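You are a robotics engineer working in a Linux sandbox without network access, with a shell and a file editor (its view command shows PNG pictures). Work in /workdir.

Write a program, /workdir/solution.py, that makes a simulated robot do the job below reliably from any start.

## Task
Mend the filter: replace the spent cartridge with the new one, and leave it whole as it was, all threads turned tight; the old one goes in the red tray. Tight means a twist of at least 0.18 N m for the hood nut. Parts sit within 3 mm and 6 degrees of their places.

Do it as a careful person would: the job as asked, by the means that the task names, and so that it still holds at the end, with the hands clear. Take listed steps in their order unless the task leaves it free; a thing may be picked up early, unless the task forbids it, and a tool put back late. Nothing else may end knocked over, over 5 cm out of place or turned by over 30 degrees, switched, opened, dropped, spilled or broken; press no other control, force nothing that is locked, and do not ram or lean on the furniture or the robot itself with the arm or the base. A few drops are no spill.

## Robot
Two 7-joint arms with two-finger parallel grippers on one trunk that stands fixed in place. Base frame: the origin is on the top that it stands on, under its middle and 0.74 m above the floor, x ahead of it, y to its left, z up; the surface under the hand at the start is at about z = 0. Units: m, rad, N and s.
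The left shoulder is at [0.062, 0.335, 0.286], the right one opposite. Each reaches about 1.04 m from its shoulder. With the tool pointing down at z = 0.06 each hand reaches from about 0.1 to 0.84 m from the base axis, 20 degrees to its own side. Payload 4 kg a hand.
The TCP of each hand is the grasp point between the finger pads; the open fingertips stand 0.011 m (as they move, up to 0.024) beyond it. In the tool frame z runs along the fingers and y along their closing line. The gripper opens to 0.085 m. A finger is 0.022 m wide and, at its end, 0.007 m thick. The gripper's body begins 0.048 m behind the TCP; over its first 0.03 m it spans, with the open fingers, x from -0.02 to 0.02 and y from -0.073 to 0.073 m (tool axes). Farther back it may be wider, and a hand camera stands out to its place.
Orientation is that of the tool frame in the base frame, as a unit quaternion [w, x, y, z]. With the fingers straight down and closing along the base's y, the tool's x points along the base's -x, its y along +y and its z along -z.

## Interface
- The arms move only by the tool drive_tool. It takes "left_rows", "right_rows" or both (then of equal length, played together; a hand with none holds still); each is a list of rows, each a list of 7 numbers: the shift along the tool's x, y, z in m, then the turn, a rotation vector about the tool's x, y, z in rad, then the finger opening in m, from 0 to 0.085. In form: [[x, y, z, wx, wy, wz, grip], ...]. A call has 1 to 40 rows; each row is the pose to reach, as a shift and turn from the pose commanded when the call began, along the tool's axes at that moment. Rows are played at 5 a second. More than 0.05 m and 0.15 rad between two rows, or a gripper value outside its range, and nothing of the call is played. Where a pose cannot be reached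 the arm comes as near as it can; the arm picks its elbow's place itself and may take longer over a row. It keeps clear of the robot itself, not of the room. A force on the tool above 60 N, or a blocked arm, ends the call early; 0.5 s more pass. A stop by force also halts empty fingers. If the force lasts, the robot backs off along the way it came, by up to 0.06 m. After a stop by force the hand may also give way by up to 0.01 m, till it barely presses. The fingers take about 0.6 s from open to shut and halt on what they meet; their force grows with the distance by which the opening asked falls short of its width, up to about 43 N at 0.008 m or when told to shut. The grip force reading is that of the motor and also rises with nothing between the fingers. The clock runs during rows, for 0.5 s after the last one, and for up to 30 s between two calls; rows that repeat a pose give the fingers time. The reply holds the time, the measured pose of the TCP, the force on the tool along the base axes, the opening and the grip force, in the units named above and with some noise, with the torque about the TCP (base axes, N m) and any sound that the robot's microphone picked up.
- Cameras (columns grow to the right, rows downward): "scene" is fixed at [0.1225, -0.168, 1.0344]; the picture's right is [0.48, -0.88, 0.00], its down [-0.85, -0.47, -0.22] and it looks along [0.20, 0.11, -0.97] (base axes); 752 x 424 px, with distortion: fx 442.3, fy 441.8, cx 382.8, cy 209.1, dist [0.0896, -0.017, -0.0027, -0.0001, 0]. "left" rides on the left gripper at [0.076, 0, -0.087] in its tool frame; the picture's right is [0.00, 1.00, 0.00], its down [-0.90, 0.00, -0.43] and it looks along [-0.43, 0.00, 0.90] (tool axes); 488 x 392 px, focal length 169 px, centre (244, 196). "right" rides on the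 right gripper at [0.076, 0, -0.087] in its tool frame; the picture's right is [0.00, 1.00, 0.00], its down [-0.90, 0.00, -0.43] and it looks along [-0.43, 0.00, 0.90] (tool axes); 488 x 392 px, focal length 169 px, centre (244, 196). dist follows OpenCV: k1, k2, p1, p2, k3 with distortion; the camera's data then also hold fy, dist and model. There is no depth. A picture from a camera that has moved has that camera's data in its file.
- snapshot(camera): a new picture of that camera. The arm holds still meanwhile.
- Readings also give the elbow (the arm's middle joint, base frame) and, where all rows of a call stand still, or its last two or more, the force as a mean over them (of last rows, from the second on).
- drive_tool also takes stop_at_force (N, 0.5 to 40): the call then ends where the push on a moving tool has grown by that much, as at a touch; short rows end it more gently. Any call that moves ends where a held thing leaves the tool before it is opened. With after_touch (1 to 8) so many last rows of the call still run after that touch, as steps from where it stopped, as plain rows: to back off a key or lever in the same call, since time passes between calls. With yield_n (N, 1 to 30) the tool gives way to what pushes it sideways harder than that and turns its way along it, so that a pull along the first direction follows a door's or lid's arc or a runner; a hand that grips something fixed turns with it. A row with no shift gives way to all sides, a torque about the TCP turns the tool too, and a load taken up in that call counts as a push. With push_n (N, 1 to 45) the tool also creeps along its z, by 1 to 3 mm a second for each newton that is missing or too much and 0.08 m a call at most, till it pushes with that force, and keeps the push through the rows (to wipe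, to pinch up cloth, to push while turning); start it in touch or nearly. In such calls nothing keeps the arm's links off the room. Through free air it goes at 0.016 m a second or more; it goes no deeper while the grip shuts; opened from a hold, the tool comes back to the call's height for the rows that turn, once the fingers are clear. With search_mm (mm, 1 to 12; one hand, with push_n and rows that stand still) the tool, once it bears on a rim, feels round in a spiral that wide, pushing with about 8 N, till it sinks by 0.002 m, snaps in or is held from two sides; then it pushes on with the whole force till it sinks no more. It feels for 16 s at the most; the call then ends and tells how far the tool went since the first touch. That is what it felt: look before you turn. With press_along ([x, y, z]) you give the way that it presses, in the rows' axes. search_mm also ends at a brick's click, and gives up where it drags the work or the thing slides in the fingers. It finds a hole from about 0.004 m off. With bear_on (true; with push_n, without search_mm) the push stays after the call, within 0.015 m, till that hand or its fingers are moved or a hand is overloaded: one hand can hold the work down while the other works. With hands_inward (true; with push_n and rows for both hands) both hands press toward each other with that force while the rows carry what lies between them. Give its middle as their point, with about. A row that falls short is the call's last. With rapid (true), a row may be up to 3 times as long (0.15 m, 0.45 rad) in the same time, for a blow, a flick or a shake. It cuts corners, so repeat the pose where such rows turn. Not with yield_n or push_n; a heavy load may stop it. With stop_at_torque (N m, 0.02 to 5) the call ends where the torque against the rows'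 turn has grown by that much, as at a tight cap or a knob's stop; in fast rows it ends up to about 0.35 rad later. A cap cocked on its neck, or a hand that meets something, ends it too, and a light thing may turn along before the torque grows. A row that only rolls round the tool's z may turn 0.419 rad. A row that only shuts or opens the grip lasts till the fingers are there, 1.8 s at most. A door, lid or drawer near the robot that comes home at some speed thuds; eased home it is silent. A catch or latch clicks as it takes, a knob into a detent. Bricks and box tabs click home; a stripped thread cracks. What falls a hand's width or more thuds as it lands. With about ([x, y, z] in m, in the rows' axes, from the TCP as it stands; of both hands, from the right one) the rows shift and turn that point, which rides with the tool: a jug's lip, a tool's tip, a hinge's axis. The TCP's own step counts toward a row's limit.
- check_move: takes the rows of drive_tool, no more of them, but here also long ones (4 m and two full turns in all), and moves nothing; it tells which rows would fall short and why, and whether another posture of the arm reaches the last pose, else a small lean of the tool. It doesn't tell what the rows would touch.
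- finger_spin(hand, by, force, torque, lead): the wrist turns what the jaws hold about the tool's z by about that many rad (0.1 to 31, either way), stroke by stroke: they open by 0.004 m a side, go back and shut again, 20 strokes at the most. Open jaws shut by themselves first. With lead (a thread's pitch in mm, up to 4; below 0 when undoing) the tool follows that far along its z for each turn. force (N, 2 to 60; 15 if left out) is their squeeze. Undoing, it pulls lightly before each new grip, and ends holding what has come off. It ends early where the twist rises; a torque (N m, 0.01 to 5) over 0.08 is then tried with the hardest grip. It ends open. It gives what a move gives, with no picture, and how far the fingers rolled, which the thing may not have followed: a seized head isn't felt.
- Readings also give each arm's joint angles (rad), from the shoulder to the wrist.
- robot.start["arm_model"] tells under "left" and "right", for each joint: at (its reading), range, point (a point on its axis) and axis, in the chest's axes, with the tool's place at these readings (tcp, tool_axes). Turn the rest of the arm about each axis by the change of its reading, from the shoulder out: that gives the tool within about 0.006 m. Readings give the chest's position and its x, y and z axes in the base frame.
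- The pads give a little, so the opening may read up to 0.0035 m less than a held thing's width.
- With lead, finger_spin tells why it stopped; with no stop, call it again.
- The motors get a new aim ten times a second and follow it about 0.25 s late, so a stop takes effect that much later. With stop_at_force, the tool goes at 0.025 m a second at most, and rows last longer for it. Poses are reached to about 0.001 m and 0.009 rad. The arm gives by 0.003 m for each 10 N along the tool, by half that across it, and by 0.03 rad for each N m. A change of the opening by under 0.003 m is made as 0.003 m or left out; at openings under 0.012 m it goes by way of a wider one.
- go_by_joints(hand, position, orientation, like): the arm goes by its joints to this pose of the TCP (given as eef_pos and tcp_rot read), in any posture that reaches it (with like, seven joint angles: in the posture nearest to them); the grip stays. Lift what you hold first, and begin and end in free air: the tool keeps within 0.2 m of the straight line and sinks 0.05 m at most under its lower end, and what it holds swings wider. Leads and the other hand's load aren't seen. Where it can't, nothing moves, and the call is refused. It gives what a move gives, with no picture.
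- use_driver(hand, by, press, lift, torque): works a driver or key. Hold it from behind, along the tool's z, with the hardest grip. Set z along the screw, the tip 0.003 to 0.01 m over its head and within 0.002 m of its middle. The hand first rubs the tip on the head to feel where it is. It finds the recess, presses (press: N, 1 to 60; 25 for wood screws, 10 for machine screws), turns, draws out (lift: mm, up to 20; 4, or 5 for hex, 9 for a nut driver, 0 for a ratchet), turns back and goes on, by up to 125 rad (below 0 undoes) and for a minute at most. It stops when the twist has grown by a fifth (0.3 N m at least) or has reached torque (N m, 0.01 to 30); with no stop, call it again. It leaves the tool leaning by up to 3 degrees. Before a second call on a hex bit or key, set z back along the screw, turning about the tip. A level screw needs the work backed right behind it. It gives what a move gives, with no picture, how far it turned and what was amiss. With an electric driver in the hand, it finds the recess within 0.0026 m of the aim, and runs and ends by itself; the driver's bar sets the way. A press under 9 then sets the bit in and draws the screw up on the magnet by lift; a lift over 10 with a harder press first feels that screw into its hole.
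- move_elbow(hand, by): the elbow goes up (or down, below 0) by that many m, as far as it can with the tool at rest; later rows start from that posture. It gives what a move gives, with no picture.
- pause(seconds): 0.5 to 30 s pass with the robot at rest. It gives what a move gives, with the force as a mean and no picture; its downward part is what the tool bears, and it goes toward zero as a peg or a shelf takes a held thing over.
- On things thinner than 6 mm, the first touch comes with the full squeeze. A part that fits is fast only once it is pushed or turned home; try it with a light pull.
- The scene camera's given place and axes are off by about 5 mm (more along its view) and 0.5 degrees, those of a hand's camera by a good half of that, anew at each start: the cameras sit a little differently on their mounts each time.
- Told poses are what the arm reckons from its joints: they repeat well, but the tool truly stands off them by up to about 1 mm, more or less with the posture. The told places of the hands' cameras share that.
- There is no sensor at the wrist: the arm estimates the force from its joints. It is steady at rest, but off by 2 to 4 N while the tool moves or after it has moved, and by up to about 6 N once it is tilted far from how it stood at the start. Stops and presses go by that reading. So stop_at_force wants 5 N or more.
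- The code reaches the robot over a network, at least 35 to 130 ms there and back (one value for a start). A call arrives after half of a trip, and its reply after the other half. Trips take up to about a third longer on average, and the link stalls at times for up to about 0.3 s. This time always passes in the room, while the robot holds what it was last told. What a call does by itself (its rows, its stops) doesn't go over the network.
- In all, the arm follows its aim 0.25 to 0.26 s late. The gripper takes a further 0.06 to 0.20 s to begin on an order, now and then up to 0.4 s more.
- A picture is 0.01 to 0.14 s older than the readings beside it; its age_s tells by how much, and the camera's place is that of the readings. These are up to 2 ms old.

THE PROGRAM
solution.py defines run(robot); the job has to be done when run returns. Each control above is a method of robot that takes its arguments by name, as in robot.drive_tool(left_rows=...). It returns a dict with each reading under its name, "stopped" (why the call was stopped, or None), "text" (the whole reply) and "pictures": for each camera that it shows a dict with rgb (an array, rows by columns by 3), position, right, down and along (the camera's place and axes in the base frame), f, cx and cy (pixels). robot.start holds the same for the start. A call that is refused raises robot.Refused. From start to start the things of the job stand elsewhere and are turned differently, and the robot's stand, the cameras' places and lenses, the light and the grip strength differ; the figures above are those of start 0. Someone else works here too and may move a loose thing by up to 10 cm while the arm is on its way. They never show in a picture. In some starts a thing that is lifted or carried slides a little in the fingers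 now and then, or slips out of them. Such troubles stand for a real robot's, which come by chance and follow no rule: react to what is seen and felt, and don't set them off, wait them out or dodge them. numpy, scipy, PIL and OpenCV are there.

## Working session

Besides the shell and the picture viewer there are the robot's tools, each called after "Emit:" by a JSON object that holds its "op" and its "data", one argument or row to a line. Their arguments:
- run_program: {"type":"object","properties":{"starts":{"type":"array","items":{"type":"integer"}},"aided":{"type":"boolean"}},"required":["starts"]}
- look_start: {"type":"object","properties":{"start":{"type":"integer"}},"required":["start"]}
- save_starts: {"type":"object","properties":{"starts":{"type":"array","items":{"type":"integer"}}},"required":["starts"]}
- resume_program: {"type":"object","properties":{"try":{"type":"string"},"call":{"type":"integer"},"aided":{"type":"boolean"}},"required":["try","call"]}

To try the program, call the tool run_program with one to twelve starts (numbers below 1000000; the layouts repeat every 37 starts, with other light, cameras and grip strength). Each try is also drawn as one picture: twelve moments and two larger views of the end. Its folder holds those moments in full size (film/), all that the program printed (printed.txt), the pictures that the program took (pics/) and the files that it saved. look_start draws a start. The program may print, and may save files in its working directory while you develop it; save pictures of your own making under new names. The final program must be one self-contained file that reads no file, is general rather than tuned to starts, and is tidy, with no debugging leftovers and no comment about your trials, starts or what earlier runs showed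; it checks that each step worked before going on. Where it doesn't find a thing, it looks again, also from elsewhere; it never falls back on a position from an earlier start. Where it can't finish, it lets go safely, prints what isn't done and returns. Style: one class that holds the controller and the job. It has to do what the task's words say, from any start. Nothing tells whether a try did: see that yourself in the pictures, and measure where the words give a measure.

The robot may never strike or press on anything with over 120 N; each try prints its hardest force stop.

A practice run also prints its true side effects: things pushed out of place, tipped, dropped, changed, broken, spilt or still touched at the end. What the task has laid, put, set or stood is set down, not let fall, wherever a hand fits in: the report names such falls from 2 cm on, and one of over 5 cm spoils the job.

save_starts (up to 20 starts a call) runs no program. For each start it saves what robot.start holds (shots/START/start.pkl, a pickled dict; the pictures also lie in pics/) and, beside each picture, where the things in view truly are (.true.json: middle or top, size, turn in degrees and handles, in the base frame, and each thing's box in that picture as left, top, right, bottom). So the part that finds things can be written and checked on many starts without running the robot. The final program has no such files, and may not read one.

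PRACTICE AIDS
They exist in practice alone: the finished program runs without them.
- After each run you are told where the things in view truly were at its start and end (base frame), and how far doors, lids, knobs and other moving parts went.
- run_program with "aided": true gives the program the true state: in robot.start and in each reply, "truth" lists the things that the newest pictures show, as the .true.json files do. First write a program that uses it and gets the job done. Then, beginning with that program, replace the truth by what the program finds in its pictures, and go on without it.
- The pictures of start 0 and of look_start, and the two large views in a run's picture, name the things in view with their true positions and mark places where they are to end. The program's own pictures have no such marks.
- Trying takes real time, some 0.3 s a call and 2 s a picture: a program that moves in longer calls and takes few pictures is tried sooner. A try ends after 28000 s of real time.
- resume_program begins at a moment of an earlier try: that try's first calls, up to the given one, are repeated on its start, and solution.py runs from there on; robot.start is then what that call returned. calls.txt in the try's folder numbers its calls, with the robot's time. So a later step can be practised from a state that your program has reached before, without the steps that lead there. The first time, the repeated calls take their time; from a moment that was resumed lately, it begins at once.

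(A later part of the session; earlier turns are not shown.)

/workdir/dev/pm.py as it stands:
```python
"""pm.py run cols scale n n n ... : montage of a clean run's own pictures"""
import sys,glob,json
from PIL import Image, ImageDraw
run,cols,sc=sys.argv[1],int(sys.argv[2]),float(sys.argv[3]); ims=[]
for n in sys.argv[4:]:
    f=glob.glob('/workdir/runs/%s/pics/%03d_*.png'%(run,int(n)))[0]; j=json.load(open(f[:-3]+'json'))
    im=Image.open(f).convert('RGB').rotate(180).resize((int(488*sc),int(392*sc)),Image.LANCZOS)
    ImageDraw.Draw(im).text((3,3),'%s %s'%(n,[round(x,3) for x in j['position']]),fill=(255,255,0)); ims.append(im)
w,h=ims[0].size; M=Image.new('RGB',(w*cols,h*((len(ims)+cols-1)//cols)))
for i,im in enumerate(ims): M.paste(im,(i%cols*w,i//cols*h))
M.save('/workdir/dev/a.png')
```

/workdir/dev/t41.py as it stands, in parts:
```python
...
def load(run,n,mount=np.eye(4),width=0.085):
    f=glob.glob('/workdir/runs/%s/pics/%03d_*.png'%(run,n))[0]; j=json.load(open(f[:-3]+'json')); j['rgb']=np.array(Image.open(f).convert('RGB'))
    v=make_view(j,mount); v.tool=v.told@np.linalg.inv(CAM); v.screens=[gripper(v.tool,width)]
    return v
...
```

Emit:
{"op": "run_program", "data": {
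  "starts": [63991,191272,138363,451865,569822,300056,462747,660366,124755,696963,303432,17016]
}}

```text
start 63991: the program ran to its end; ended at 854 s after 545 calls; force stops 0; side effects: none; picture: runs/043_start63991/film.png
truly, at the start (base frame, m): filter tub middle [0.226, -0.017, 0.033], turned -115.0 degrees; new cartridge middle [0.28, -0.198, 0.028], turned -26.0 degrees; fan hood middle [0.226, -0.017, 0.066], turned -115.0 degrees; hood nut middle [0.25, 0.036, 0.072], turned -115.0 degrees; hood nut middle [0.201, -0.069, 0.072], turned -115.0 degrees; fume filter leaflet middle [0.487, 0.037, 0.133], turned -81.0 degrees; extruder cover middle [0.29, -0.395, 0.007], turned -84.0 degrees; scrap tray middle [0.194, 0.241, 0.013], turned -103.0 degrees; extruder body middle [0.28, -0.495, 0.011], turned -98.0 degrees; extruder leaflet middle [0.509, -0.63, 0.133], turned -90.0 degrees; tension lever middle [0.17, -0.429, 0.007], turned -80.0 degrees
truly, at the end (base frame, m): filter tub middle [0.227, -0.016, 0.033], turned -115.0 degrees; fan hood middle [0.227, -0.017, 0.066], turned -115.0 degrees; hood nut middle [0.251, 0.036, 0.072], turned 41.0 degrees; hood nut middle [0.202, -0.069, 0.072], turned 86.0 degrees; spent cartridge middle [0.203, 0.235, 0.032], turned -14.0 degrees; red tray top [0.194, 0.241, 0.004], turned -103.0 degrees; fume filter leaflet middle [0.497, 0.038, 0.133], turned -82.0 degrees; scrap tray middle [0.194, 0.241, 0.013], turned -103.0 degrees; extruder body middle [0.28, -0.495, 0.011], turned -98.0 degrees; pivot bush middle [0.18, -0.52, 0.008], turned -90.0 degrees; extruder leaflet middle [0.509, -0.63, 0.133], turned -90.0 degrees; tension lever middle [0.17, -0.429, 0.007], turned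 -80.0 degrees; extruder cover middle [0.29, -0.395, 0.007], turned -84.0 degrees; feed knob middle [0.255, -0.73, 0.007], turned 90.0 degrees; idler bearing middle [0.18, -0.74, 0.004], turned -90.0 degrees; cap screw middle [0.295, -0.8, 0.022], turned 90.0 degrees
A nut is tight; the twist on it read 0.40 N m.
A nut is tight; the twist on it read 0.51 N m.
The filter is mended.

start 191272: the program ran to its end; ended at 834 s after 522 calls; force stops 0; side effects: none; picture: runs/043_start191272/film.png
truly, at the start (base frame, m): filter tub middle [0.328, -0.012, 0.033], turned -115.0 degrees; new cartridge middle [0.312, -0.186, 0.028], turned -89.0 degrees; fan hood middle [0.328, -0.012, 0.066], turned -115.0 degrees; hood nut middle [0.352, 0.041, 0.072], turned -115.0 degrees; hood nut middle [0.304, -0.065, 0.072], turned -115.0 degrees; red tray top [0.346, 0.234, 0.004], turned -63.0 degrees; fume filter leaflet middle [0.576, -0.069, 0.133], turned -88.0 degrees; scrap tray middle [0.346, 0.234, 0.013], turned -63.0 degrees; extruder cover middle [0.39, -0.395, 0.007], turned -84.0 degrees; extruder body middle [0.38, -0.495, 0.011], turned -98.0 degrees; tension lever middle [0.27, -0.429, 0.007], turned -80.0 degrees
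truly, at the end (base frame, m): filter tub middle [0.328, -0.012, 0.033], turned -114.0 degrees; fan hood middle [0.327, -0.012, 0.066], turned -114.0 degrees; hood nut middle [0.352, 0.041, 0.072], turned 88.0 degrees; hood nut middle [0.304, -0.065, 0.072], turned 51.0 degrees; spent cartridge middle [0.349, 0.236, 0.032], turned -64.0 degrees; red tray top [0.346, 0.234, 0.004], turned -63.0 degrees; fume filter leaflet middle [0.576, -0.069, 0.133], turned -88.0 degrees; scrap tray middle [0.346, 0.234, 0.013], turned -63.0 degrees; pivot bush middle [0.28, -0.52, 0.008], turned -90.0 degrees; tension lever middle [0.27, -0.429, 0.007], turned -80.0 degrees; extruder body middle [0.38, -0.495, 0.011], turned -98.0 degrees; idler bearing middle [0.28, -0.74, 0.004], turned -90.0 degrees; extruder cover middle [0.39, -0.395, 0.007], turned -84.0 degrees; feed knob middle [0.355, -0.73, 0.007], turned 90.0 degrees; drive gear middle [0.28, -0.8, 0.007], turned 90.0 degrees; hex screwdriver middle [0.393, -0.881, 0.076], turned -90.0 degrees
While trying to put the new cartridge in: the new cartridge has been moved
A nut is tight; the twist on it read 0.63 N m.
A nut is tight; the twist on it read 0.61 N m.
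The filter is mended.

start 138363: the program ran to its end; ended at 873 s after 542 calls; force stops 0; side effects: none; picture: runs/043_start138363/film.png
truly, at the start (base frame, m): filter tub middle [0.387, 0.072, 0.033], turned -126.0 degrees; new cartridge middle [0.255, -0.128, 0.028], turned 43.0 degrees; fan hood middle [0.387, 0.072, 0.066], turned -126.0 degrees; hood nut middle [0.421, 0.119, 0.072], turned -126.0 degrees; hood nut middle [0.353, 0.025, 0.072], turned -126.0 degrees; red tray top [0.168, 0.039, 0.004], turned -73.0 degrees; fume filter leaflet middle [0.614, 0.092, 0.133], turned -94.0 degrees; extruder cover middle [0.39, -0.295, 0.007], turned -84.0 degrees; tension lever middle [0.27, -0.329, 0.007], turned -80.0 degrees; extruder body middle [0.38, -0.395, 0.011], turned -98.0 degrees
truly, at the end (base frame, m): filter tub middle [0.386, 0.071, 0.033], turned -126.0 degrees; fan hood middle [0.385, 0.07, 0.066], turned -126.0 degrees; hood nut middle [0.42, 0.117, 0.072], turned 62.0 degrees; hood nut middle [0.352, 0.024, 0.072], turned 108.0 degrees; spent cartridge middle [0.169, 0.038, 0.032], turned -160.0 degrees; fume filter leaflet middle [0.614, 0.092, 0.133], turned -94.0 degrees; scrap tray middle [0.168, 0.039, 0.013], turned -73.0 degrees; idler bearing middle [0.28, -0.64, 0.004], turned -90.0 degrees; hex screwdriver middle [0.393, -0.781, 0.076], turned -90.0 degrees; pivot bush middle [0.28, -0.42, 0.008], turned -90.0 degrees; feed knob middle [0.355, -0.63, 0.007], turned 90.0 degrees; drive gear middle [0.28, -0.7, 0.007], turned 90.0 degrees; cap screw middle [0.395, -0.7, 0.022], turned 90.0 degrees; extruder body middle [0.38, -0.395, 0.011], turned -98.0 degrees; tension lever middle [0.27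, -0.329, 0.007], turned -80.0 degrees; extruder cover middle [0.39, -0.295, 0.007], turned -84.0 degrees
While trying to put the hood on: the hood has been moved
A nut is tight; the twist on it read 0.39 N m.
A nut is tight; the twist on it read 0.48 N m.
The filter is mended.

start 451865: the program ran to its end; ended at 902 s after 547 calls; force stops 0; side effects: none; picture: runs/043_start451865/film.png
truly, at the start (base frame, m): filter tub middle [0.365, -0.089, 0.033], turned -111.0 degrees; new cartridge middle [0.177, -0.134, 0.028], turned 121.0 degrees; fan hood middle [0.365, -0.089, 0.066], turned -111.0 degrees; hood nut middle [0.386, -0.035, 0.072], turned -111.0 degrees; hood nut middle [0.344, -0.143, 0.072], turned -111.0 degrees; red tray top [0.396, 0.093, 0.004], turned -57.0 degrees; scrap tray middle [0.396, 0.093, 0.013], turned -57.0 degrees; fume filter leaflet middle [0.613, -0.091, 0.133], turned -92.0 degrees; extruder cover middle [0.39, -0.495, 0.007], turned -84.0 degrees; tension lever middle [0.27, -0.529, 0.007], turned -80.0 degrees; extruder body middle [0.38, -0.595, 0.011], turned -98.0 degrees
truly, at the end (base frame, m): filter tub middle [0.366, -0.088, 0.033], turned -112.0 degrees; fan hood middle [0.367, -0.089, 0.066], turned -112.0 degrees; hood nut middle [0.387, -0.035, 0.072], turned 23.0 degrees; hood nut middle [0.345, -0.142, 0.072], turned 82.0 degrees; spent cartridge middle [0.398, 0.095, 0.032], turned -57.0 degrees; red tray top [0.396, 0.093, 0.004], turned -57.0 degrees; fume filter leaflet middle [0.613, -0.091, 0.133], turned -92.0 degrees; scrap tray middle [0.396, 0.093, 0.013], turned -57.0 degrees; pivot bush middle [0.28, -0.62, 0.008], turned -90.0 degrees; tension lever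 middle [0.27, -0.529, 0.007], turned -80.0 degrees; extruder body middle [0.38, -0.595, 0.011], turned -98.0 degrees; extruder cover middle [0.39, -0.495, 0.007], turned -84.0 degrees; idler bearing middle [0.28, -0.84, 0.004], turned -90.0 degrees
A nut is tight; the twist on it read 0.45 N m.
A nut is tight; the twist on it read 0.45 N m.
The filter is mended.

start 569822: the program ran to its end; ended at 1060 s after 634 calls; force stops 0; side effects: none; picture: runs/043_start569822/film.png
truly, at the start (base frame, m): filter tub middle [0.298, 0.019, 0.033], turned -71.0 degrees; new cartridge middle [0.332, -0.176, 0.028], turned 138.0 degrees; fan hood middle [0.298, 0.019, 0.066], turned -71.0 degrees; hood nut middle [0.279, 0.074, 0.072], turned -71.0 degrees; hood nut middle [0.318, -0.036, 0.072], turned -71.0 degrees; red tray top [0.333, 0.223, 0.004], turned -96.0 degrees; fume filter leaflet middle [0.593, 0.061, 0.133], turned -98.0 degrees; scrap tray middle [0.333, 0.223, 0.013], turned -96.0 degrees; extruder cover middle [0.39, -0.395, 0.007], turned -84.0 degrees; tension lever middle [0.27, -0.429, 0.007], turned -80.0 degrees
truly, at the end (base frame, m): filter tub middle [0.298, 0.019, 0.033], turned -71.0 degrees; fan hood middle [0.298, 0.018, 0.066], turned -70.0 degrees; hood nut middle [0.279, 0.073, 0.072], turned -37.0 degrees; hood nut middle [0.317, -0.036, 0.072], turned 69.0 degrees; spent cartridge middle [0.335, 0.224, 0.032], turned -6.0 degrees; red tray top [0.333, 0.223, 0.004], turned -96.0 degrees; scrap tray middle [0.333, 0.223, 0.013], turned -96.0 degrees; fume filter leaflet middle [0.593, 0.061, 0.133], turned -98.0 degrees; pivot bush middle [0.28, -0.52, 0.008], turned -90.0 degrees; extruder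 body middle [0.38, -0.495, 0.011], turned -98.0 degrees; tension lever middle [0.27, -0.429, 0.007], turned -80.0 degrees; extruder cover middle [0.39, -0.395, 0.007], turned -84.0 degrees; feed knob middle [0.355, -0.73, 0.007], turned 90.0 degrees; idler bearing middle [0.28, -0.74, 0.004], turned -90.0 degrees; extruder leaflet middle [0.609, -0.63, 0.133], turned -90.0 degrees; drive gear middle [0.28, -0.8, 0.007], turned 90.0 degrees
A nut is tight; the twist on it read 0.37 N m.
While trying to put the second nut on: the nut no longer stands where it stood
A nut is tight; the twist on it read 0.33 N m.
The filter is mended.

start 300056: the program ran to its end; ended at 843 s after 529 calls; force stops 0; side effects: none; picture: runs/043_start300056/film.png
truly, at the start (base frame, m): filter tub middle [0.358, 0.072, 0.033], turned -112.0 degrees; new cartridge middle [0.317, -0.202, 0.028], turned 50.0 degrees; fan hood middle [0.358, 0.072, 0.066], turned -112.0 degrees; hood nut middle [0.38, 0.126, 0.072], turned -112.0 degrees; hood nut middle [0.336, 0.018, 0.072], turned -112.0 degrees; red tray top [0.358, 0.243, 0.004], turned -99.0 degrees; scrap tray middle [0.358, 0.243, 0.013], turned -99.0 degrees; fume filter leaflet middle [0.57, 0.083, 0.133], turned -88.0 degrees; extruder cover middle [0.34, -0.345, 0.007], turned -84.0 degrees
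truly, at the end (base frame, m): filter tub middle [0.358, 0.073, 0.033], turned -112.0 degrees; fan hood middle [0.357, 0.073, 0.066], turned -112.0 degrees; hood nut middle [0.38, 0.127, 0.072], turned 105.0 degrees; hood nut middle [0.337, 0.019, 0.072], turned 69.0 degrees; spent cartridge middle [0.36, 0.244, 0.032], turned -99.0 degrees; red tray top [0.358, 0.243, 0.004], turned -99.0 degrees; fume filter leaflet middle [0.57, 0.083, 0.133], turned -88.0 degrees; scrap tray middle [0.358, 0.243, 0.013], turned -99.0 degrees; pivot bush middle [0.23, -0.47, 0.008], turned -90.0 degrees; extruder body middle [0.33, -0.445, 0.011], turned -98.0 degrees; feed knob middle [0.305, -0.68, 0.007], turned 90.0 degrees; idler bearing middle [0.23, -0.69, 0.004], turned -90.0 degrees; tension lever middle [0.22, -0.379, 0.007], turned -80.0 degrees; hex screwdriver middle [0.343, -0.831, 0.076], turned -90.0 degrees; extruder leaflet middle [0.559, -0.58, 0.133], turned -90.0 degrees; drive gear middle [0.23, -0.75, 0.007], turned 90.0 degrees
A nut is tight; the twist on it read 0.35 N m.
A nut is tight; the twist on it read 0.52 N m.
The filter is mended.

start 462747: the program ran to its end; ended at 1286 s after 754 calls; force stops 0; side effects: none; picture: runs/043_start462747/film.png
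truly, at the start (base frame, m): filter tub middle [0.232, -0.084, 0.033], turned -126.0 degrees; new cartridge middle [0.378, -0.126, 0.028], turned 89.0 degrees; fan hood middle [0.232, -0.084, 0.066], turned -126.0 degrees; hood nut middle [0.265, -0.037, 0.072], turned -126.0 degrees; hood nut middle [0.198, -0.132, 0.072], turned -126.0 degrees; red tray top [0.356, 0.122, 0.004], turned -62.0 degrees; scrap tray middle [0.356, 0.122, 0.013], turned -62.0 degrees; fume filter leaflet middle [0.583, -0.153, 0.133], turned -94.0 degrees; extruder cover middle [0.39, -0.495, 0.007], turned -84.0 degrees; tension lever middle [0.27, -0.529, 0.007], turned -80.0 degrees; extruder body middle [0.38, -0.595, 0.011], turned -98.0 degrees; pivot bush middle [0.28, -0.62, 0.008], turned -90.0 degrees
truly, at the end (base frame, m): filter tub middle [0.232, -0.085, 0.033], turned -126.0 degrees; fan hood middle [0.232, -0.086, 0.066], turned -126.0 degrees; hood nut middle [0.266, -0.038, 0.072], turned -115.0 degrees; hood nut middle [0.198, -0.132, 0.072], turned 26.0 degrees; spent cartridge middle [0.356, 0.119, 0.032], turned -152.0 degrees; red tray top [0.356, 0.122, 0.004], turned -62.0 degrees; scrap tray middle [0.356, 0.122, 0.013], turned -62.0 degrees; tension lever middle [0.27, -0.529, 0.007], turned -80.0 degrees; fume filter leaflet middle [0.583, -0.153, 0.133], turned -94.0 degrees; extruder body middle [0.38, -0.595, 0.011], turned -98.0 degrees; extruder cover middle [0.39, -0.495, 0.007], turned -84.0 degrees; idler bearing middle [0.28, -0.84, 0.004], turned -90.0 degrees
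While trying to take the second nut off: the nut slipped out of the fingers
While trying to put the new cartridge in: the new cartridge slipped out of the fingers
While trying to put the new cartridge in: the new cartridge slipped out of the fingers
A nut is tight; the twist on it read 0.41 N m.
While trying to put the second nut on: the nut no longer stands where it stood
A nut is tight; the twist on it read 0.36 N m.
The filter is mended.

start 660366: the program ran to its end; ended at 848 s after 528 calls; force stops 0; side effects: none; picture: runs/043_start660366/film.png
truly, at the start (base frame, m): filter tub middle [0.248, -0.102, 0.033], turned -89.0 degrees; new cartridge middle [0.347, -0.197, 0.028], turned 93.0 degrees; fan hood middle [0.248, -0.102, 0.066], turned -89.0 degrees; hood nut middle [0.247, -0.044, 0.072], turned -89.0 degrees; hood nut middle [0.249, -0.16, 0.072], turned -89.0 degrees; red tray top [0.349, 0.141, 0.004], turned -57.0 degrees; fume filter leaflet middle [0.61, -0.167, 0.133], turned -88.0 degrees; extruder cover middle [0.39, -0.495, 0.007], turned -84.0 degrees; scrap tray middle [0.349, 0.141, 0.013], turned -57.0 degrees; tension lever middle [0.27, -0.529, 0.007], turned -80.0 degrees
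truly, at the end (base frame, m): filter tub middle [0.247, -0.102, 0.033], turned -89.0 degrees; fan hood middle [0.246, -0.102, 0.066], turned -89.0 degrees; hood nut middle [0.246, -0.044, 0.072], turned 51.0 degrees; hood nut middle [0.248, -0.16, 0.072], turned 66.0 degrees; spent cartridge middle [0.352, 0.142, 0.032], turned -57.0 degrees; red tray top [0.349, 0.14, 0.004], turned -57.0 degrees; scrap tray middle [0.349, 0.14, 0.013], turned -57.0 degrees; tension lever middle [0.27, -0.529, 0.007], turned -80.0 degrees; pivot bush middle [0.28, -0.62, 0.008], turned -90.0 degrees; extruder body middle [0.38, -0.595, 0.011], turned -98.0 degrees; extruder cover middle [0.39, -0.495, 0.007], turned -84.0 degrees; fume filter leaflet middle [0.61, -0.167, 0.133], turned -88.0 degrees
A nut is tight; the twist on it read 0.33 N m.
A nut is tight; the twist on it read 0.45 N m.
The filter is mended.

start 124755: the program ran to its end; ended at 824 s after 497 calls; force stops 0; side effects: none; picture: runs/043_start124755/film.png
truly, at the start (base frame, m): filter tub middle [0.193, 0.019, 0.033], turned -93.0 degrees; new cartridge middle [0.214, -0.192, 0.028], turned 56.0 degrees; fan hood middle [0.193, 0.019, 0.066], turned -93.0 degrees; hood nut middle [0.195, 0.077, 0.072], turned -93.0 degrees; hood nut middle [0.19, -0.039, 0.072], turned -93.0 degrees; red tray top [0.321, 0.212, 0.004], turned -88.0 degrees; fume filter leaflet middle [0.55, -0.001, 0.133], turned -83.0 degrees; scrap tray middle [0.321, 0.212, 0.013], turned -88.0 degrees; extruder cover middle [0.34, -0.345, 0.007], turned -84.0 degrees; tension lever middle [0.22, -0.379, 0.007], turned -80.0 degrees; extruder body middle [0.33, -0.445, 0.011], turned -98.0 degrees
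truly, at the end (base frame, m): filter tub middle [0.193, 0.02, 0.033], turned -92.0 degrees; fan hood middle [0.194, 0.02, 0.066], turned -93.0 degrees; hood nut middle [0.195, 0.078, 0.072], turned 87.0 degrees; hood nut middle [0.19, -0.038, 0.072], turned 56.0 degrees; spent cartridge middle [0.323, 0.215, 0.032], turned 2.0 degrees; red tray top [0.321, 0.212, 0.004], turned -88.0 degrees; scrap tray middle [0.321, 0.212, 0.013], turned -88.0 degrees; pivot bush middle [0.23, -0.47, 0.008], turned -90.0 degrees; extruder body middle [0.33, -0.445, 0.011], turned -98.0 degrees; fume filter leaflet middle [0.55, -0.001, 0.133], turned -83.0 degrees; feed knob middle [0.305, -0.68, 0.007], turned 90.0 degrees; idler bearing middle [0.23, -0.69, 0.004], turned -90.0 degrees; tension lever middle [0.22, -0.379, 0.007], turned -80.0 degrees; hex screwdriver middle [0.343, -0.831, 0.076], turned -90.0 degrees; extruder leaflet middle [0.559, -0.58, 0.133], turned -90.0 degrees; drive gear middle [0.23, -0.75, 0.007], turned 90.0 degrees
A nut is tight; the twist on it read 0.42 N m.
A nut is tight; the twist on it read 0.46 N m.
The filter is mended.

start 696963: the program ran to its end; ended at 871 s after 531 calls; force stops 0; side effects: none; picture: runs/043_start696963/film.png
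truly, at the start (base frame, m): filter tub middle [0.356, -0.076, 0.033], turned -64.0 degrees; new cartridge middle [0.23, -0.158, 0.028], turned 71.0 degrees; fan hood middle [0.356, -0.076, 0.066], turned -64.0 degrees; hood nut middle [0.33, -0.024, 0.072], turned -64.0 degrees; hood nut middle [0.381, -0.128, 0.072], turned -64.0 degrees; red tray top [0.359, 0.17, 0.004], turned -106.0 degrees; fume filter leaflet middle [0.597, -0.019, 0.133], turned -82.0 degrees; scrap tray middle [0.359, 0.17, 0.013], turned -106.0 degrees; extruder cover middle [0.39, -0.395, 0.007], turned -84.0 degrees; extruder body middle [0.38, -0.495, 0.011], turned -98.0 degrees; tension lever middle [0.27, -0.429, 0.007], turned -80.0 degrees; pivot bush middle [0.28, -0.52, 0.008], turned -90.0 degrees; extruder leaflet middle [0.609, -0.63, 0.133], turned -90.0 degrees
truly, at the end (base frame, m): filter tub middle [0.356, -0.075, 0.033], turned -64.0 degrees; fan hood middle [0.357, -0.076, 0.066], turned -64.0 degrees; hood nut middle [0.331, -0.023, 0.072], turned 86.0 degrees; hood nut middle [0.382, -0.127, 0.072], turned 59.0 degrees; spent cartridge middle [0.36, 0.171, 0.032], turned -15.0 degrees; red tray top [0.359, 0.169, 0.004], turned -106.0 degrees; fume filter leaflet middle [0.597, -0.019, 0.133], turned -82.0 degrees; scrap tray middle [0.359, 0.169, 0.013], turned -106.0 degrees; pivot bush middle [0.28, -0.52, 0.008], turned -90.0 degrees; tension lever middle [0.27, -0.429, 0.007], turned -80.0 degrees; extruder body middle [0.38, -0.495, 0.011], turned -98.0 degrees; extruder cover middle [0.39, -0.395, 0.007], turned -84.0 degrees; idler bearing middle [0.28, -0.74, 0.004], turned -90.0 degrees; feed knob middle [0.355, -0.73, 0.007], turned 90.0 degrees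; drive gear middle [0.28, -0.8, 0.007], turned 90.0 degrees; hex screwdriver middle [0.393, -0.881, 0.076], turned -90.0 degrees
A nut is tight; the twist on it read 0.37 N m.
A nut is tight; the twist on it read 0.37 N m.
The filter is mended.

start 303432: the program ran to its end; ended at 874 s after 517 calls; force stops 0; side effects: none; picture: runs/043_start303432/film.png
truly, at the start (base frame, m): filter tub middle [0.549, 0.54, 0.033], turned -129.0 degrees; new cartridge middle [0.573, 0.242, 0.028], turned -56.0 degrees; fan hood middle [0.549, 0.54, 0.066], turned -129.0 degrees; hood nut middle [0.585, 0.585, 0.072], turned -129.0 degrees; hood nut middle [0.512, 0.496, 0.072], turned -129.0 degrees; red tray top [0.689, 0.442, 0.004], turned -120.0 degrees; extruder body middle [0.308, 0.053, 0.011], turned -143.0 degrees; extruder leaflet middle [0.374, -0.204, 0.133], turned -135.0 degrees; extruder cover middle [0.385, 0.117, 0.007], turned -129.0 degrees; tension lever middle [0.277, 0.178, 0.007], turned -125.0 degrees; pivot bush middle [0.219, 0.106, 0.008], turned -135.0 degrees; scrap tray middle [0.689, 0.442, 0.013], turned -120.0 degrees; feed knob middle [0.124, -0.095, 0.007], turned 45.0 degrees
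truly, at the end (base frame, m): filter tub middle [0.549, 0.539, 0.033], turned -130.0 degrees; fan hood middle [0.549, 0.539, 0.066], turned -129.0 degrees; hood nut middle [0.586, 0.584, 0.072], turned -18.0 degrees; hood nut middle [0.512, 0.495, 0.072], turned -16.0 degrees; spent cartridge middle [0.689, 0.44, 0.032], turned 148.0 degrees; red tray top [0.69, 0.442, 0.004], turned -120.0 degrees; scrap tray middle [0.69, 0.442, 0.013], turned -120.0 degrees; extruder leaflet middle [0.374, -0.204, 0.133], turned -135.0 degrees; hex screwdriver middle [0.044, -0.229, 0.076], turned -135.0 degrees; feed knob middle [0.124, -0.095, 0.007], turned 45.0 degrees; extruder body middle [0.308, 0.053, 0.011], turned -143.0 degrees; idler bearing middle [0.064, -0.05, 0.004], turned -135.0 degrees; pivot bush middle [0.219, 0.106, 0.008], turned -135.0 degrees; drive gear middle [0.021, -0.092, 0.007], turned 45.0 degrees; fume filter leaflet middle [0.845, 0.264, 0.133], turned -137.0 degrees; pressure spring middle [-0.018, -0.152, 0.009], turned -135.0 degrees
A nut is tight; the twist on it read 0.50 N m.
A nut is tight; the twist on it read 0.46 N m.
The filter is mended.

start 17016: the program ran to its end; ended at 884 s after 542 calls; force stops 0; side effects: none; picture: runs/043_start17016/film.png
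truly, at the start (base frame, m): filter tub middle [0.249, -0.073, 0.033], turned -133.0 degrees; new cartridge middle [0.243, -0.237, 0.028], turned 137.0 degrees; fan hood middle [0.249, -0.072, 0.066], turned -133.0 degrees; hood nut middle [0.289, -0.03, 0.072], turned -133.0 degrees; hood nut middle [0.21, -0.115, 0.072], turned -133.0 degrees; red tray top [0.308, 0.145, 0.004], turned -65.0 degrees; fume filter leaflet middle [0.596, -0.13, 0.133], turned -81.0 degrees; scrap tray middle [0.308, 0.145, 0.013], turned -65.0 degrees; extruder cover middle [0.39, -0.495, 0.007], turned -84.0 degrees; tension lever middle [0.27, -0.529, 0.007], turned -80.0 degrees
truly, at the end (base frame, m): filter tub middle [0.25, -0.072, 0.033], turned -133.0 degrees; fan hood middle [0.251, -0.072, 0.066], turned -133.0 degrees; hood nut middle [0.29, -0.03, 0.072], turned -109.0 degrees; hood nut middle [0.211, -0.114, 0.072], turned 45.0 degrees; spent cartridge middle [0.31, 0.142, 0.032], turned -155.0 degrees; red tray top [0.308, 0.145, 0.004], turned -65.0 degrees; scrap tray middle [0.308, 0.145, 0.013], turned -65.0 degrees; pivot bush middle [0.28, -0.62, 0.008], turned -90.0 degrees; tension lever middle [0.27, -0.529, 0.007], turned -80.0 degrees; fume filter leaflet middle [0.596, -0.13, 0.133], turned -81.0 degrees; extruder body middle [0.38, -0.595, 0.011], turned -98.0 degrees; extruder cover middle [0.39, -0.495, 0.007], turned -84.0 degrees; idler bearing middle [0.28, -0.84, 0.004], turned -90.0 degrees
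A nut is tight; the twist on it read 0.47 N m.
A nut is tight; the twist on it read 0.39 N m.
The filter is mended.
```

```bash
cd /workdir && cmp solution.py dev/solution_043.py && python - <<'E'
import json,glob
import numpy as np
for run in ('043_start569822','043_start462747'):
    fs=sorted(glob.glob('runs/%s/pics/*.json'%run))
    print(run,len(fs))
    last=None
    for f in fs:
        d=json.load(open(f)); p=np.array(d['position'])
        if last is None or np.linalg.norm(p-last)>.03: print(f.split('/')[-1][:5], np.round(p,2), end=' | ')
        last=p
    print()
E
```

```text
043_start569822 206
000_l [0.39 0.27 0.37] | 000_r [ 0.37 -0.11  0.35] | 000_s [0.12 0.03 0.95] | 007_l [0.18 0.04 0.23] | 010_l [ 0.28 -0.1   0.23] | 012_l [ 0.42 -0.    0.23] | 015_l [0.32 0.14 0.23] | 019_l [ 0.24 -0.02  0.23] | 024_l [ 0.24 -0.02  0.19] | 090_l [0.33 0.03 0.21] | 093_l [ 0.24 -0.08  0.25] | 103_l [0.21 0.07 0.23] | 107_l [0.21 0.07 0.19] | 165_l [0.28 0.14 0.21] | 168_l [0.44 0.03 0.24] | 177_l [ 0.34 -0.05  0.23] | 179_l [ 0.34 -0.05  0.19] | 181_l [ 0.34 -0.05  0.16] | 190_l [ 0.24 -0.2   0.23] | 199_l [ 0.34 -0.05  0.23] | 201_l [ 0.34 -0.05  0.19] | 203_l [ 0.34 -0.05  0.16] | 211_l [0.33 0.22 0.23] | 213_l [0.41 0.22 0.24] | 224_l [ 0.33 -0.3   0.23] | 226_l [ 0.28 -0.23  0.23] | 228_l [ 0.28 -0.23  0.18] | 230_l [ 0.28 -0.23  0.15] | 237_l [0.3  0.01 0.24] | 239_l [0.36 0.06 0.24] | 241_l [0.36 0.06 0.2 ] | 249_l [ 0.24 -0.2   0.23] | 251_l [ 0.24 -0.2   0.15] | 253_l [ 0.24 -0.2   0.11] | 259_l [0.3  0.01 0.23] | 262_l [ 0.34 -0.05  0.23] | 264_l [ 0.34 -0.05  0.19] | 269_l [ 0.34 -0.05  0.23] | 271_l [ 0.24 -0.08  0.23] | 273_l [ 0.24 -0.08  0.17] | 275_l [ 0.24 -0.08  0.14] | 282_l [ 0.33 -0.03  0.24] | 284_l [ 0.4  -0.07  0.24] | 286_l [ 0.4  -0.07  0.21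] | 293_l [0.35 0.05 0.23] | 297_l [0.35 0.05 0.2 ] | 391_l [0.35 0.05 0.19] | 412_l [0.35 0.05 0.19] | 427_l [0.46 0.08 0.23] | 433_l [0.36 0.2  0.25] | 435_l [0.5  0.09 0.25] | 437_l [ 0.39 -0.04  0.25] | 439_l [0.26 0.07 0.25] | 443_l [ 0.4  -0.03  0.25] | 445_l [0.5  0.1  0.25] | 447_l [0.37 0.21 0.25] | 453_l [0.41 0.06 0.19] | 455_l [0.42 0.08 0.16] | 462_l [0.48 0.03 0.25] | 473_l [0.4  0.18 0.25] | 475_l [0.54 0.08 0.25] | 477_l [ 0.43 -0.06  0.25] | 479_l [0.29 0.05 0.25] | 483_l [0.47 0.03 0.17] | 485_l [0.47 0.03 0.13] | 492_l [ 0.24 -0.09  0.23] | 501_l [0.24 0.1  0.25] | 503_l [ 0.3  -0.06  0.25] | 505_l [ 0.14 -0.12  0.25] | 511_l [ 0.27 -0.15  0.08] | 513_l [ 0.26 -0.13  0.06] | 521_l [ 0.21 -0.07  0.28] | 528_l [ 0.21 -0.05  0.26] | 531_l [ 0.24 -0.13  0.23] | 533_l [ 0.24 -0.13  0.17] | 536_l [ 0.24 -0.13  0.14] | 542_l [0.3  0.08 0.25] | 544_l [0.29 0.01 0.25] | 546_l [0.29 0.01 0.21] | 554_l [0.3  0.16 0.23] | 558_l [0.3  0.16 0.2 ] | 646_l [0.29 0.16 0.19] | 658_l [0.3  0.16 0.19] | 669_l [0.39 0.06 0.23] | 671_l [ 0.34 -0.04  0.23] | 673_l [ 0.34 -0.04  0.19] | 675_l [ 0.34 -0.04  0.16] | 684_l [0.37 0.04 0.23] | 
043_start462747 242
000_l [0.37 0.11 0.35] | 000_r [ 0.38 -0.35  0.39] | 000_s [-0.02  0.34  0.84] | 007_l [ 0.12 -0.04  0.23] | 009_l [ 0.19 -0.2   0.23] | 012_l [ 0.35 -0.13  0.23] | 014_l [0.28 0.03 0.23] | 018_l [ 0.19 -0.02  0.23] | 023_l [ 0.19 -0.02  0.19] | 089_l [0.28 0.04 0.21] | 092_l [ 0.18 -0.08  0.25] | 102_l [ 0.14 -0.1   0.23] | 106_l [ 0.14 -0.1   0.19] | 164_l [ 0.24 -0.06  0.21] | 172_l [ 0.34 -0.08  0.25] | 174_l [ 0.41 -0.24  0.25] | 176_l [ 0.25 -0.31  0.25] | 179_l [ 0.18 -0.15  0.25] | 184_l [ 0.32 -0.27  0.16] | 186_l [ 0.32 -0.27  0.13] | 192_l [ 0.39 -0.11  0.24] | 201_l [ 0.2  -0.15  0.23] | 203_l [ 0.2  -0.15  0.19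] | 205_l [ 0.2  -0.15  0.16] | 214_l [0.24 0.01 0.23] | 222_l [ 0.2  -0.15  0.23] | 226_l [ 0.3  -0.11  0.19] | 228_l [ 0.3  -0.11  0.16] | 236_l [0.35 0.12 0.24] | 238_l [0.39 0.05 0.24] | 249_l [ 0.46 -0.22  0.23] | 251_l [ 0.3  -0.12  0.23] | 253_l [ 0.3  -0.13  0.18] | 255_l [ 0.3  -0.13  0.15] | 266_l [ 0.21 -0.08  0.25] | 268_l [ 0.3  -0.23  0.25] | 270_l [ 0.45 -0.14  0.25] | 272_l [0.36 0.01 0.25] | 275_l [ 0.46 -0.17  0.23] | 277_l [ 0.28 -0.14  0.23] | 279_l [ 0.28 -0.14  0.18] | 281_l [ 0.28 -0.14  0.15] | 290_l [ 0.23 -0.09  0.25] | 292_l [ 0.32 -0.24  0.25] | 295_l [ 0.47 -0.14  0.25] | 297_l [0.38 0.   0.25] | 299_l [0.35 0.06 0.25] | 301_l [ 0.45 -0.09  0.25] | 303_l [ 0.31 -0.18  0.25] | 306_l [ 0.21 -0.04  0.25] | 310_l [ 0.4  -0.04  0.18] | 312_l [ 0.4  -0.04  0.14] | 319_l [ 0.41 -0.22  0.23] | 328_l [ 0.38 -0.11  0.25] | 330_l [ 0.45 -0.26  0.25] | 332_l [ 0.3  -0.34  0.25] | 334_l [ 0.22 -0.18  0.25] | 341_l [ 0.34 -0.17  0.19] | 343_l [ 0.34 -0.19  0.16] | 351_l [ 0.48 -0.22  0.18] | 362_l [ 0.43 -0.31  0.23] | 364_l [ 0.34 -0.3   0.23] | 366_l [ 0.34 -0.3   0.18] | 368_l [ 0.34 -0.3   0.15] | 374_l [ 0.23 -0.08  0.23] | 376_l [ 0.3  -0.11  0.24] | 378_l [ 0.3  -0.11  0.2 ] | 386_l [0.24 0.01 0.23] | 388_l [0.24 0.01 0.15] | 390_l [0.24 0.01 0.11] | 396_l [ 0.23 -0.08  0.23] | 398_l [ 0.2  -0.15  0.23] | 400_l [ 0.2  -0.15  0.18] | 406_l [ 0.2  -0.15  0.23] | 408_l [ 0.2  -0.07  0.23] | 410_l [ 0.2  -0.07  0.17] | 412_l [ 0.2  -0.07  0.14] | 418_l [ 0.25 -0.03  0.24] | 420_l [ 0.19 -0.07  0.24] | 422_l [ 0.19 -0.07  0.21] | 430_l [0.27 0.05 0.23] | 435_l [0.27 0.05 0.2 ] | 527_l [0.27 0.05 0.19] | 553_l [0.27 0.05 0.19] | 597_l [ 0.39 -0.11  0.23] | 602_l [ 0.23 -0.03  0.25] | 604_l [ 0.34 -0.17  0.25] | 607_l [ 0.48 -0.06  0.25] | 609_l [0.37 0.08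 0.25] | 615_l [0.37 0.01 0.17] | 617_l [ 0.37 -0.01  0.15] | 625_l [0.29 0.06 0.17] | 633_l [0.31 0.06 0.15] | 636_l [ 0.2  -0.    0.23] | 638_l [ 0.2  -0.    0.17] | 640_l [ 0.2  -0.    0.14] | 646_l [ 0.2  -0.13  0.25] | 648_l [ 0.14 -0.17  0.25] | 650_l [ 0.14 -0.17  0.21] | 658_l [ 0.24 -0.06  0.23] | 662_l [ 0.24 -0.06  0.2 ] | 754_l [ 0.24 -0.06  0.19] | 772_l [ 0.24 -0.06  0.19] | 791_l [ 0.31 -0.13  0.23] | 793_l [ 0.2  -0.15  0.23] | 795_l [ 0.2  -0.15  0.19] | 797_l [ 0.2  -0.15  0.16] | 806_l [ 0.29 -0.13  0.23] | 
```

View /workdir/runs/043_start63991/film.png

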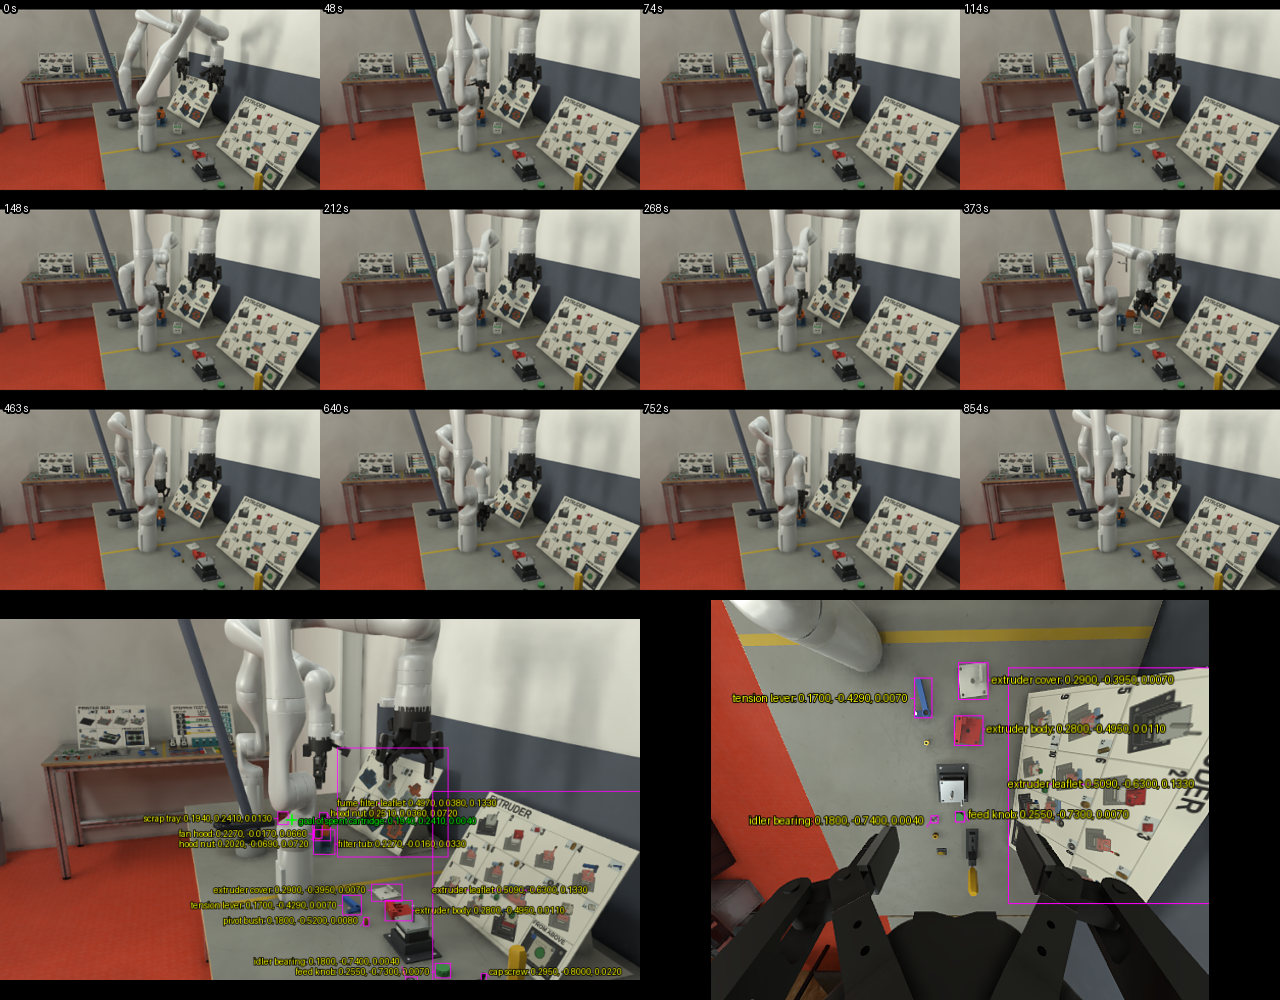

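```bash
cd /workdir && ls runs/043_start569822/pics | grep png | tr '\n' ' ' | sed 's/_left.png//g' | cut -c1-900; python dev/pm.py 043_start569822 4 0.62 168 177 190 199 213 224 237 259 271 282 284 293 297 391 427 433 && cp dev/a.png dev/b.png; ls runs/043_start462747/pics | grep png | tr '\n' ' ' | sed 's/_left.png//g' | cut -c1-900
```

```text
000 000_right.png 000_scene.png 007 010 012 015 019 022 024 030 038 044 051 058 065 071 078 084 090 093 100 103 105 107 113 119 125 131 136 142 148 154 160 165 168 175 177 179 181 184 187 190 196 199 201 203 206 208 211 213 220 222 224 226 228 230 234 237 239 241 247 249 251 253 256 259 262 264 269 271 273 275 278 282 284 286 291 293 295 297 303 308 314 319 325 330 336 342 344 346 348 350 352 354 356 358 360 362 364 366 369 371 373 375 377 379 381 383 385 387 391 397 400 402 404 406 408 412 418 420 422 427 433 435 437 439 441 443 445 447 453 455 458 462 468 473 475 477 479 483 485 488 492 501 503 505 511 513 516 521 528 531 533 536 539 542 544 546 551 554 556 558 563 569 574 579 584 590 595 601 603 605 607 609 611 613 615 617 619 621 623 625 627 629 631 633 635 638 640 642 646 652 654 658 664 669 671 673 675 678 684 686 687 688 689 
000 000_right.png 000_scene.png 007 009 012 014 018 021 023 029 037 044 050 057 064 070 077 083 089 092 099 102 104 106 112 118 124 130 135 141 147 153 159 164 172 174 176 179 184 186 189 192 199 201 203 205 208 211 214 220 222 226 228 231 233 236 238 245 247 249 251 253 255 258 266 268 270 272 275 277 279 281 284 290 292 295 297 299 301 303 306 310 312 315 319 328 330 332 334 341 343 346 351 359 362 364 366 368 371 374 376 378 384 386 388 390 393 396 398 400 406 408 410 412 415 418 420 422 427 430 433 435 440 445 450 456 461 466 472 478 480 482 484 486 488 490 492 494 496 498 500 502 504 506 508 510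 512 514 516 519 521 523 527 533 537 543 545 547 549 553 559 564 570 574 580 584 590 592 597 602 604 607 609 615 617 620 625 633 636 638 640 643 646 648 650 655 658 660 662 668 673 678 683 688 694 699 705 707 709 711 713 715 717 719 721 723 725 727 729 731 733 735 737 739 741 744 746 748 750 
```

View /workdir/dev/b.png

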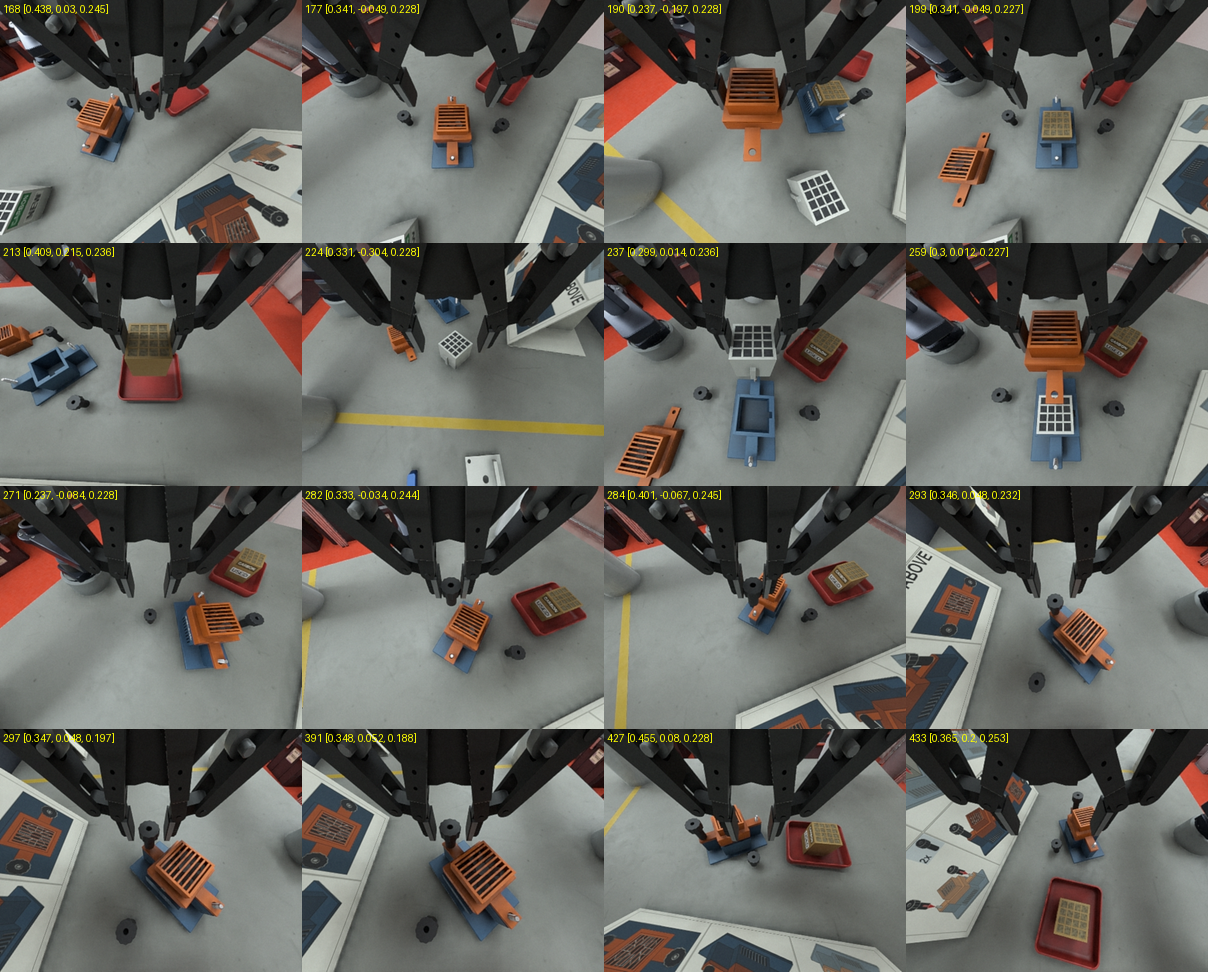

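```bash
cd /workdir && python dev/pm.py 043_start569822 4 0.62 422 427 435 437 453 455 458 462 468 483 485 488 492 501 511 516 521 528 531 536 && cp dev/a.png dev/b.png; python dev/pm.py 043_start462747 4 0.62 192 199 408 430 553 592 597 602 604 607 609 615 617 620 625 633 && cp dev/a.png dev/c.png
```

```text
(no output)
```

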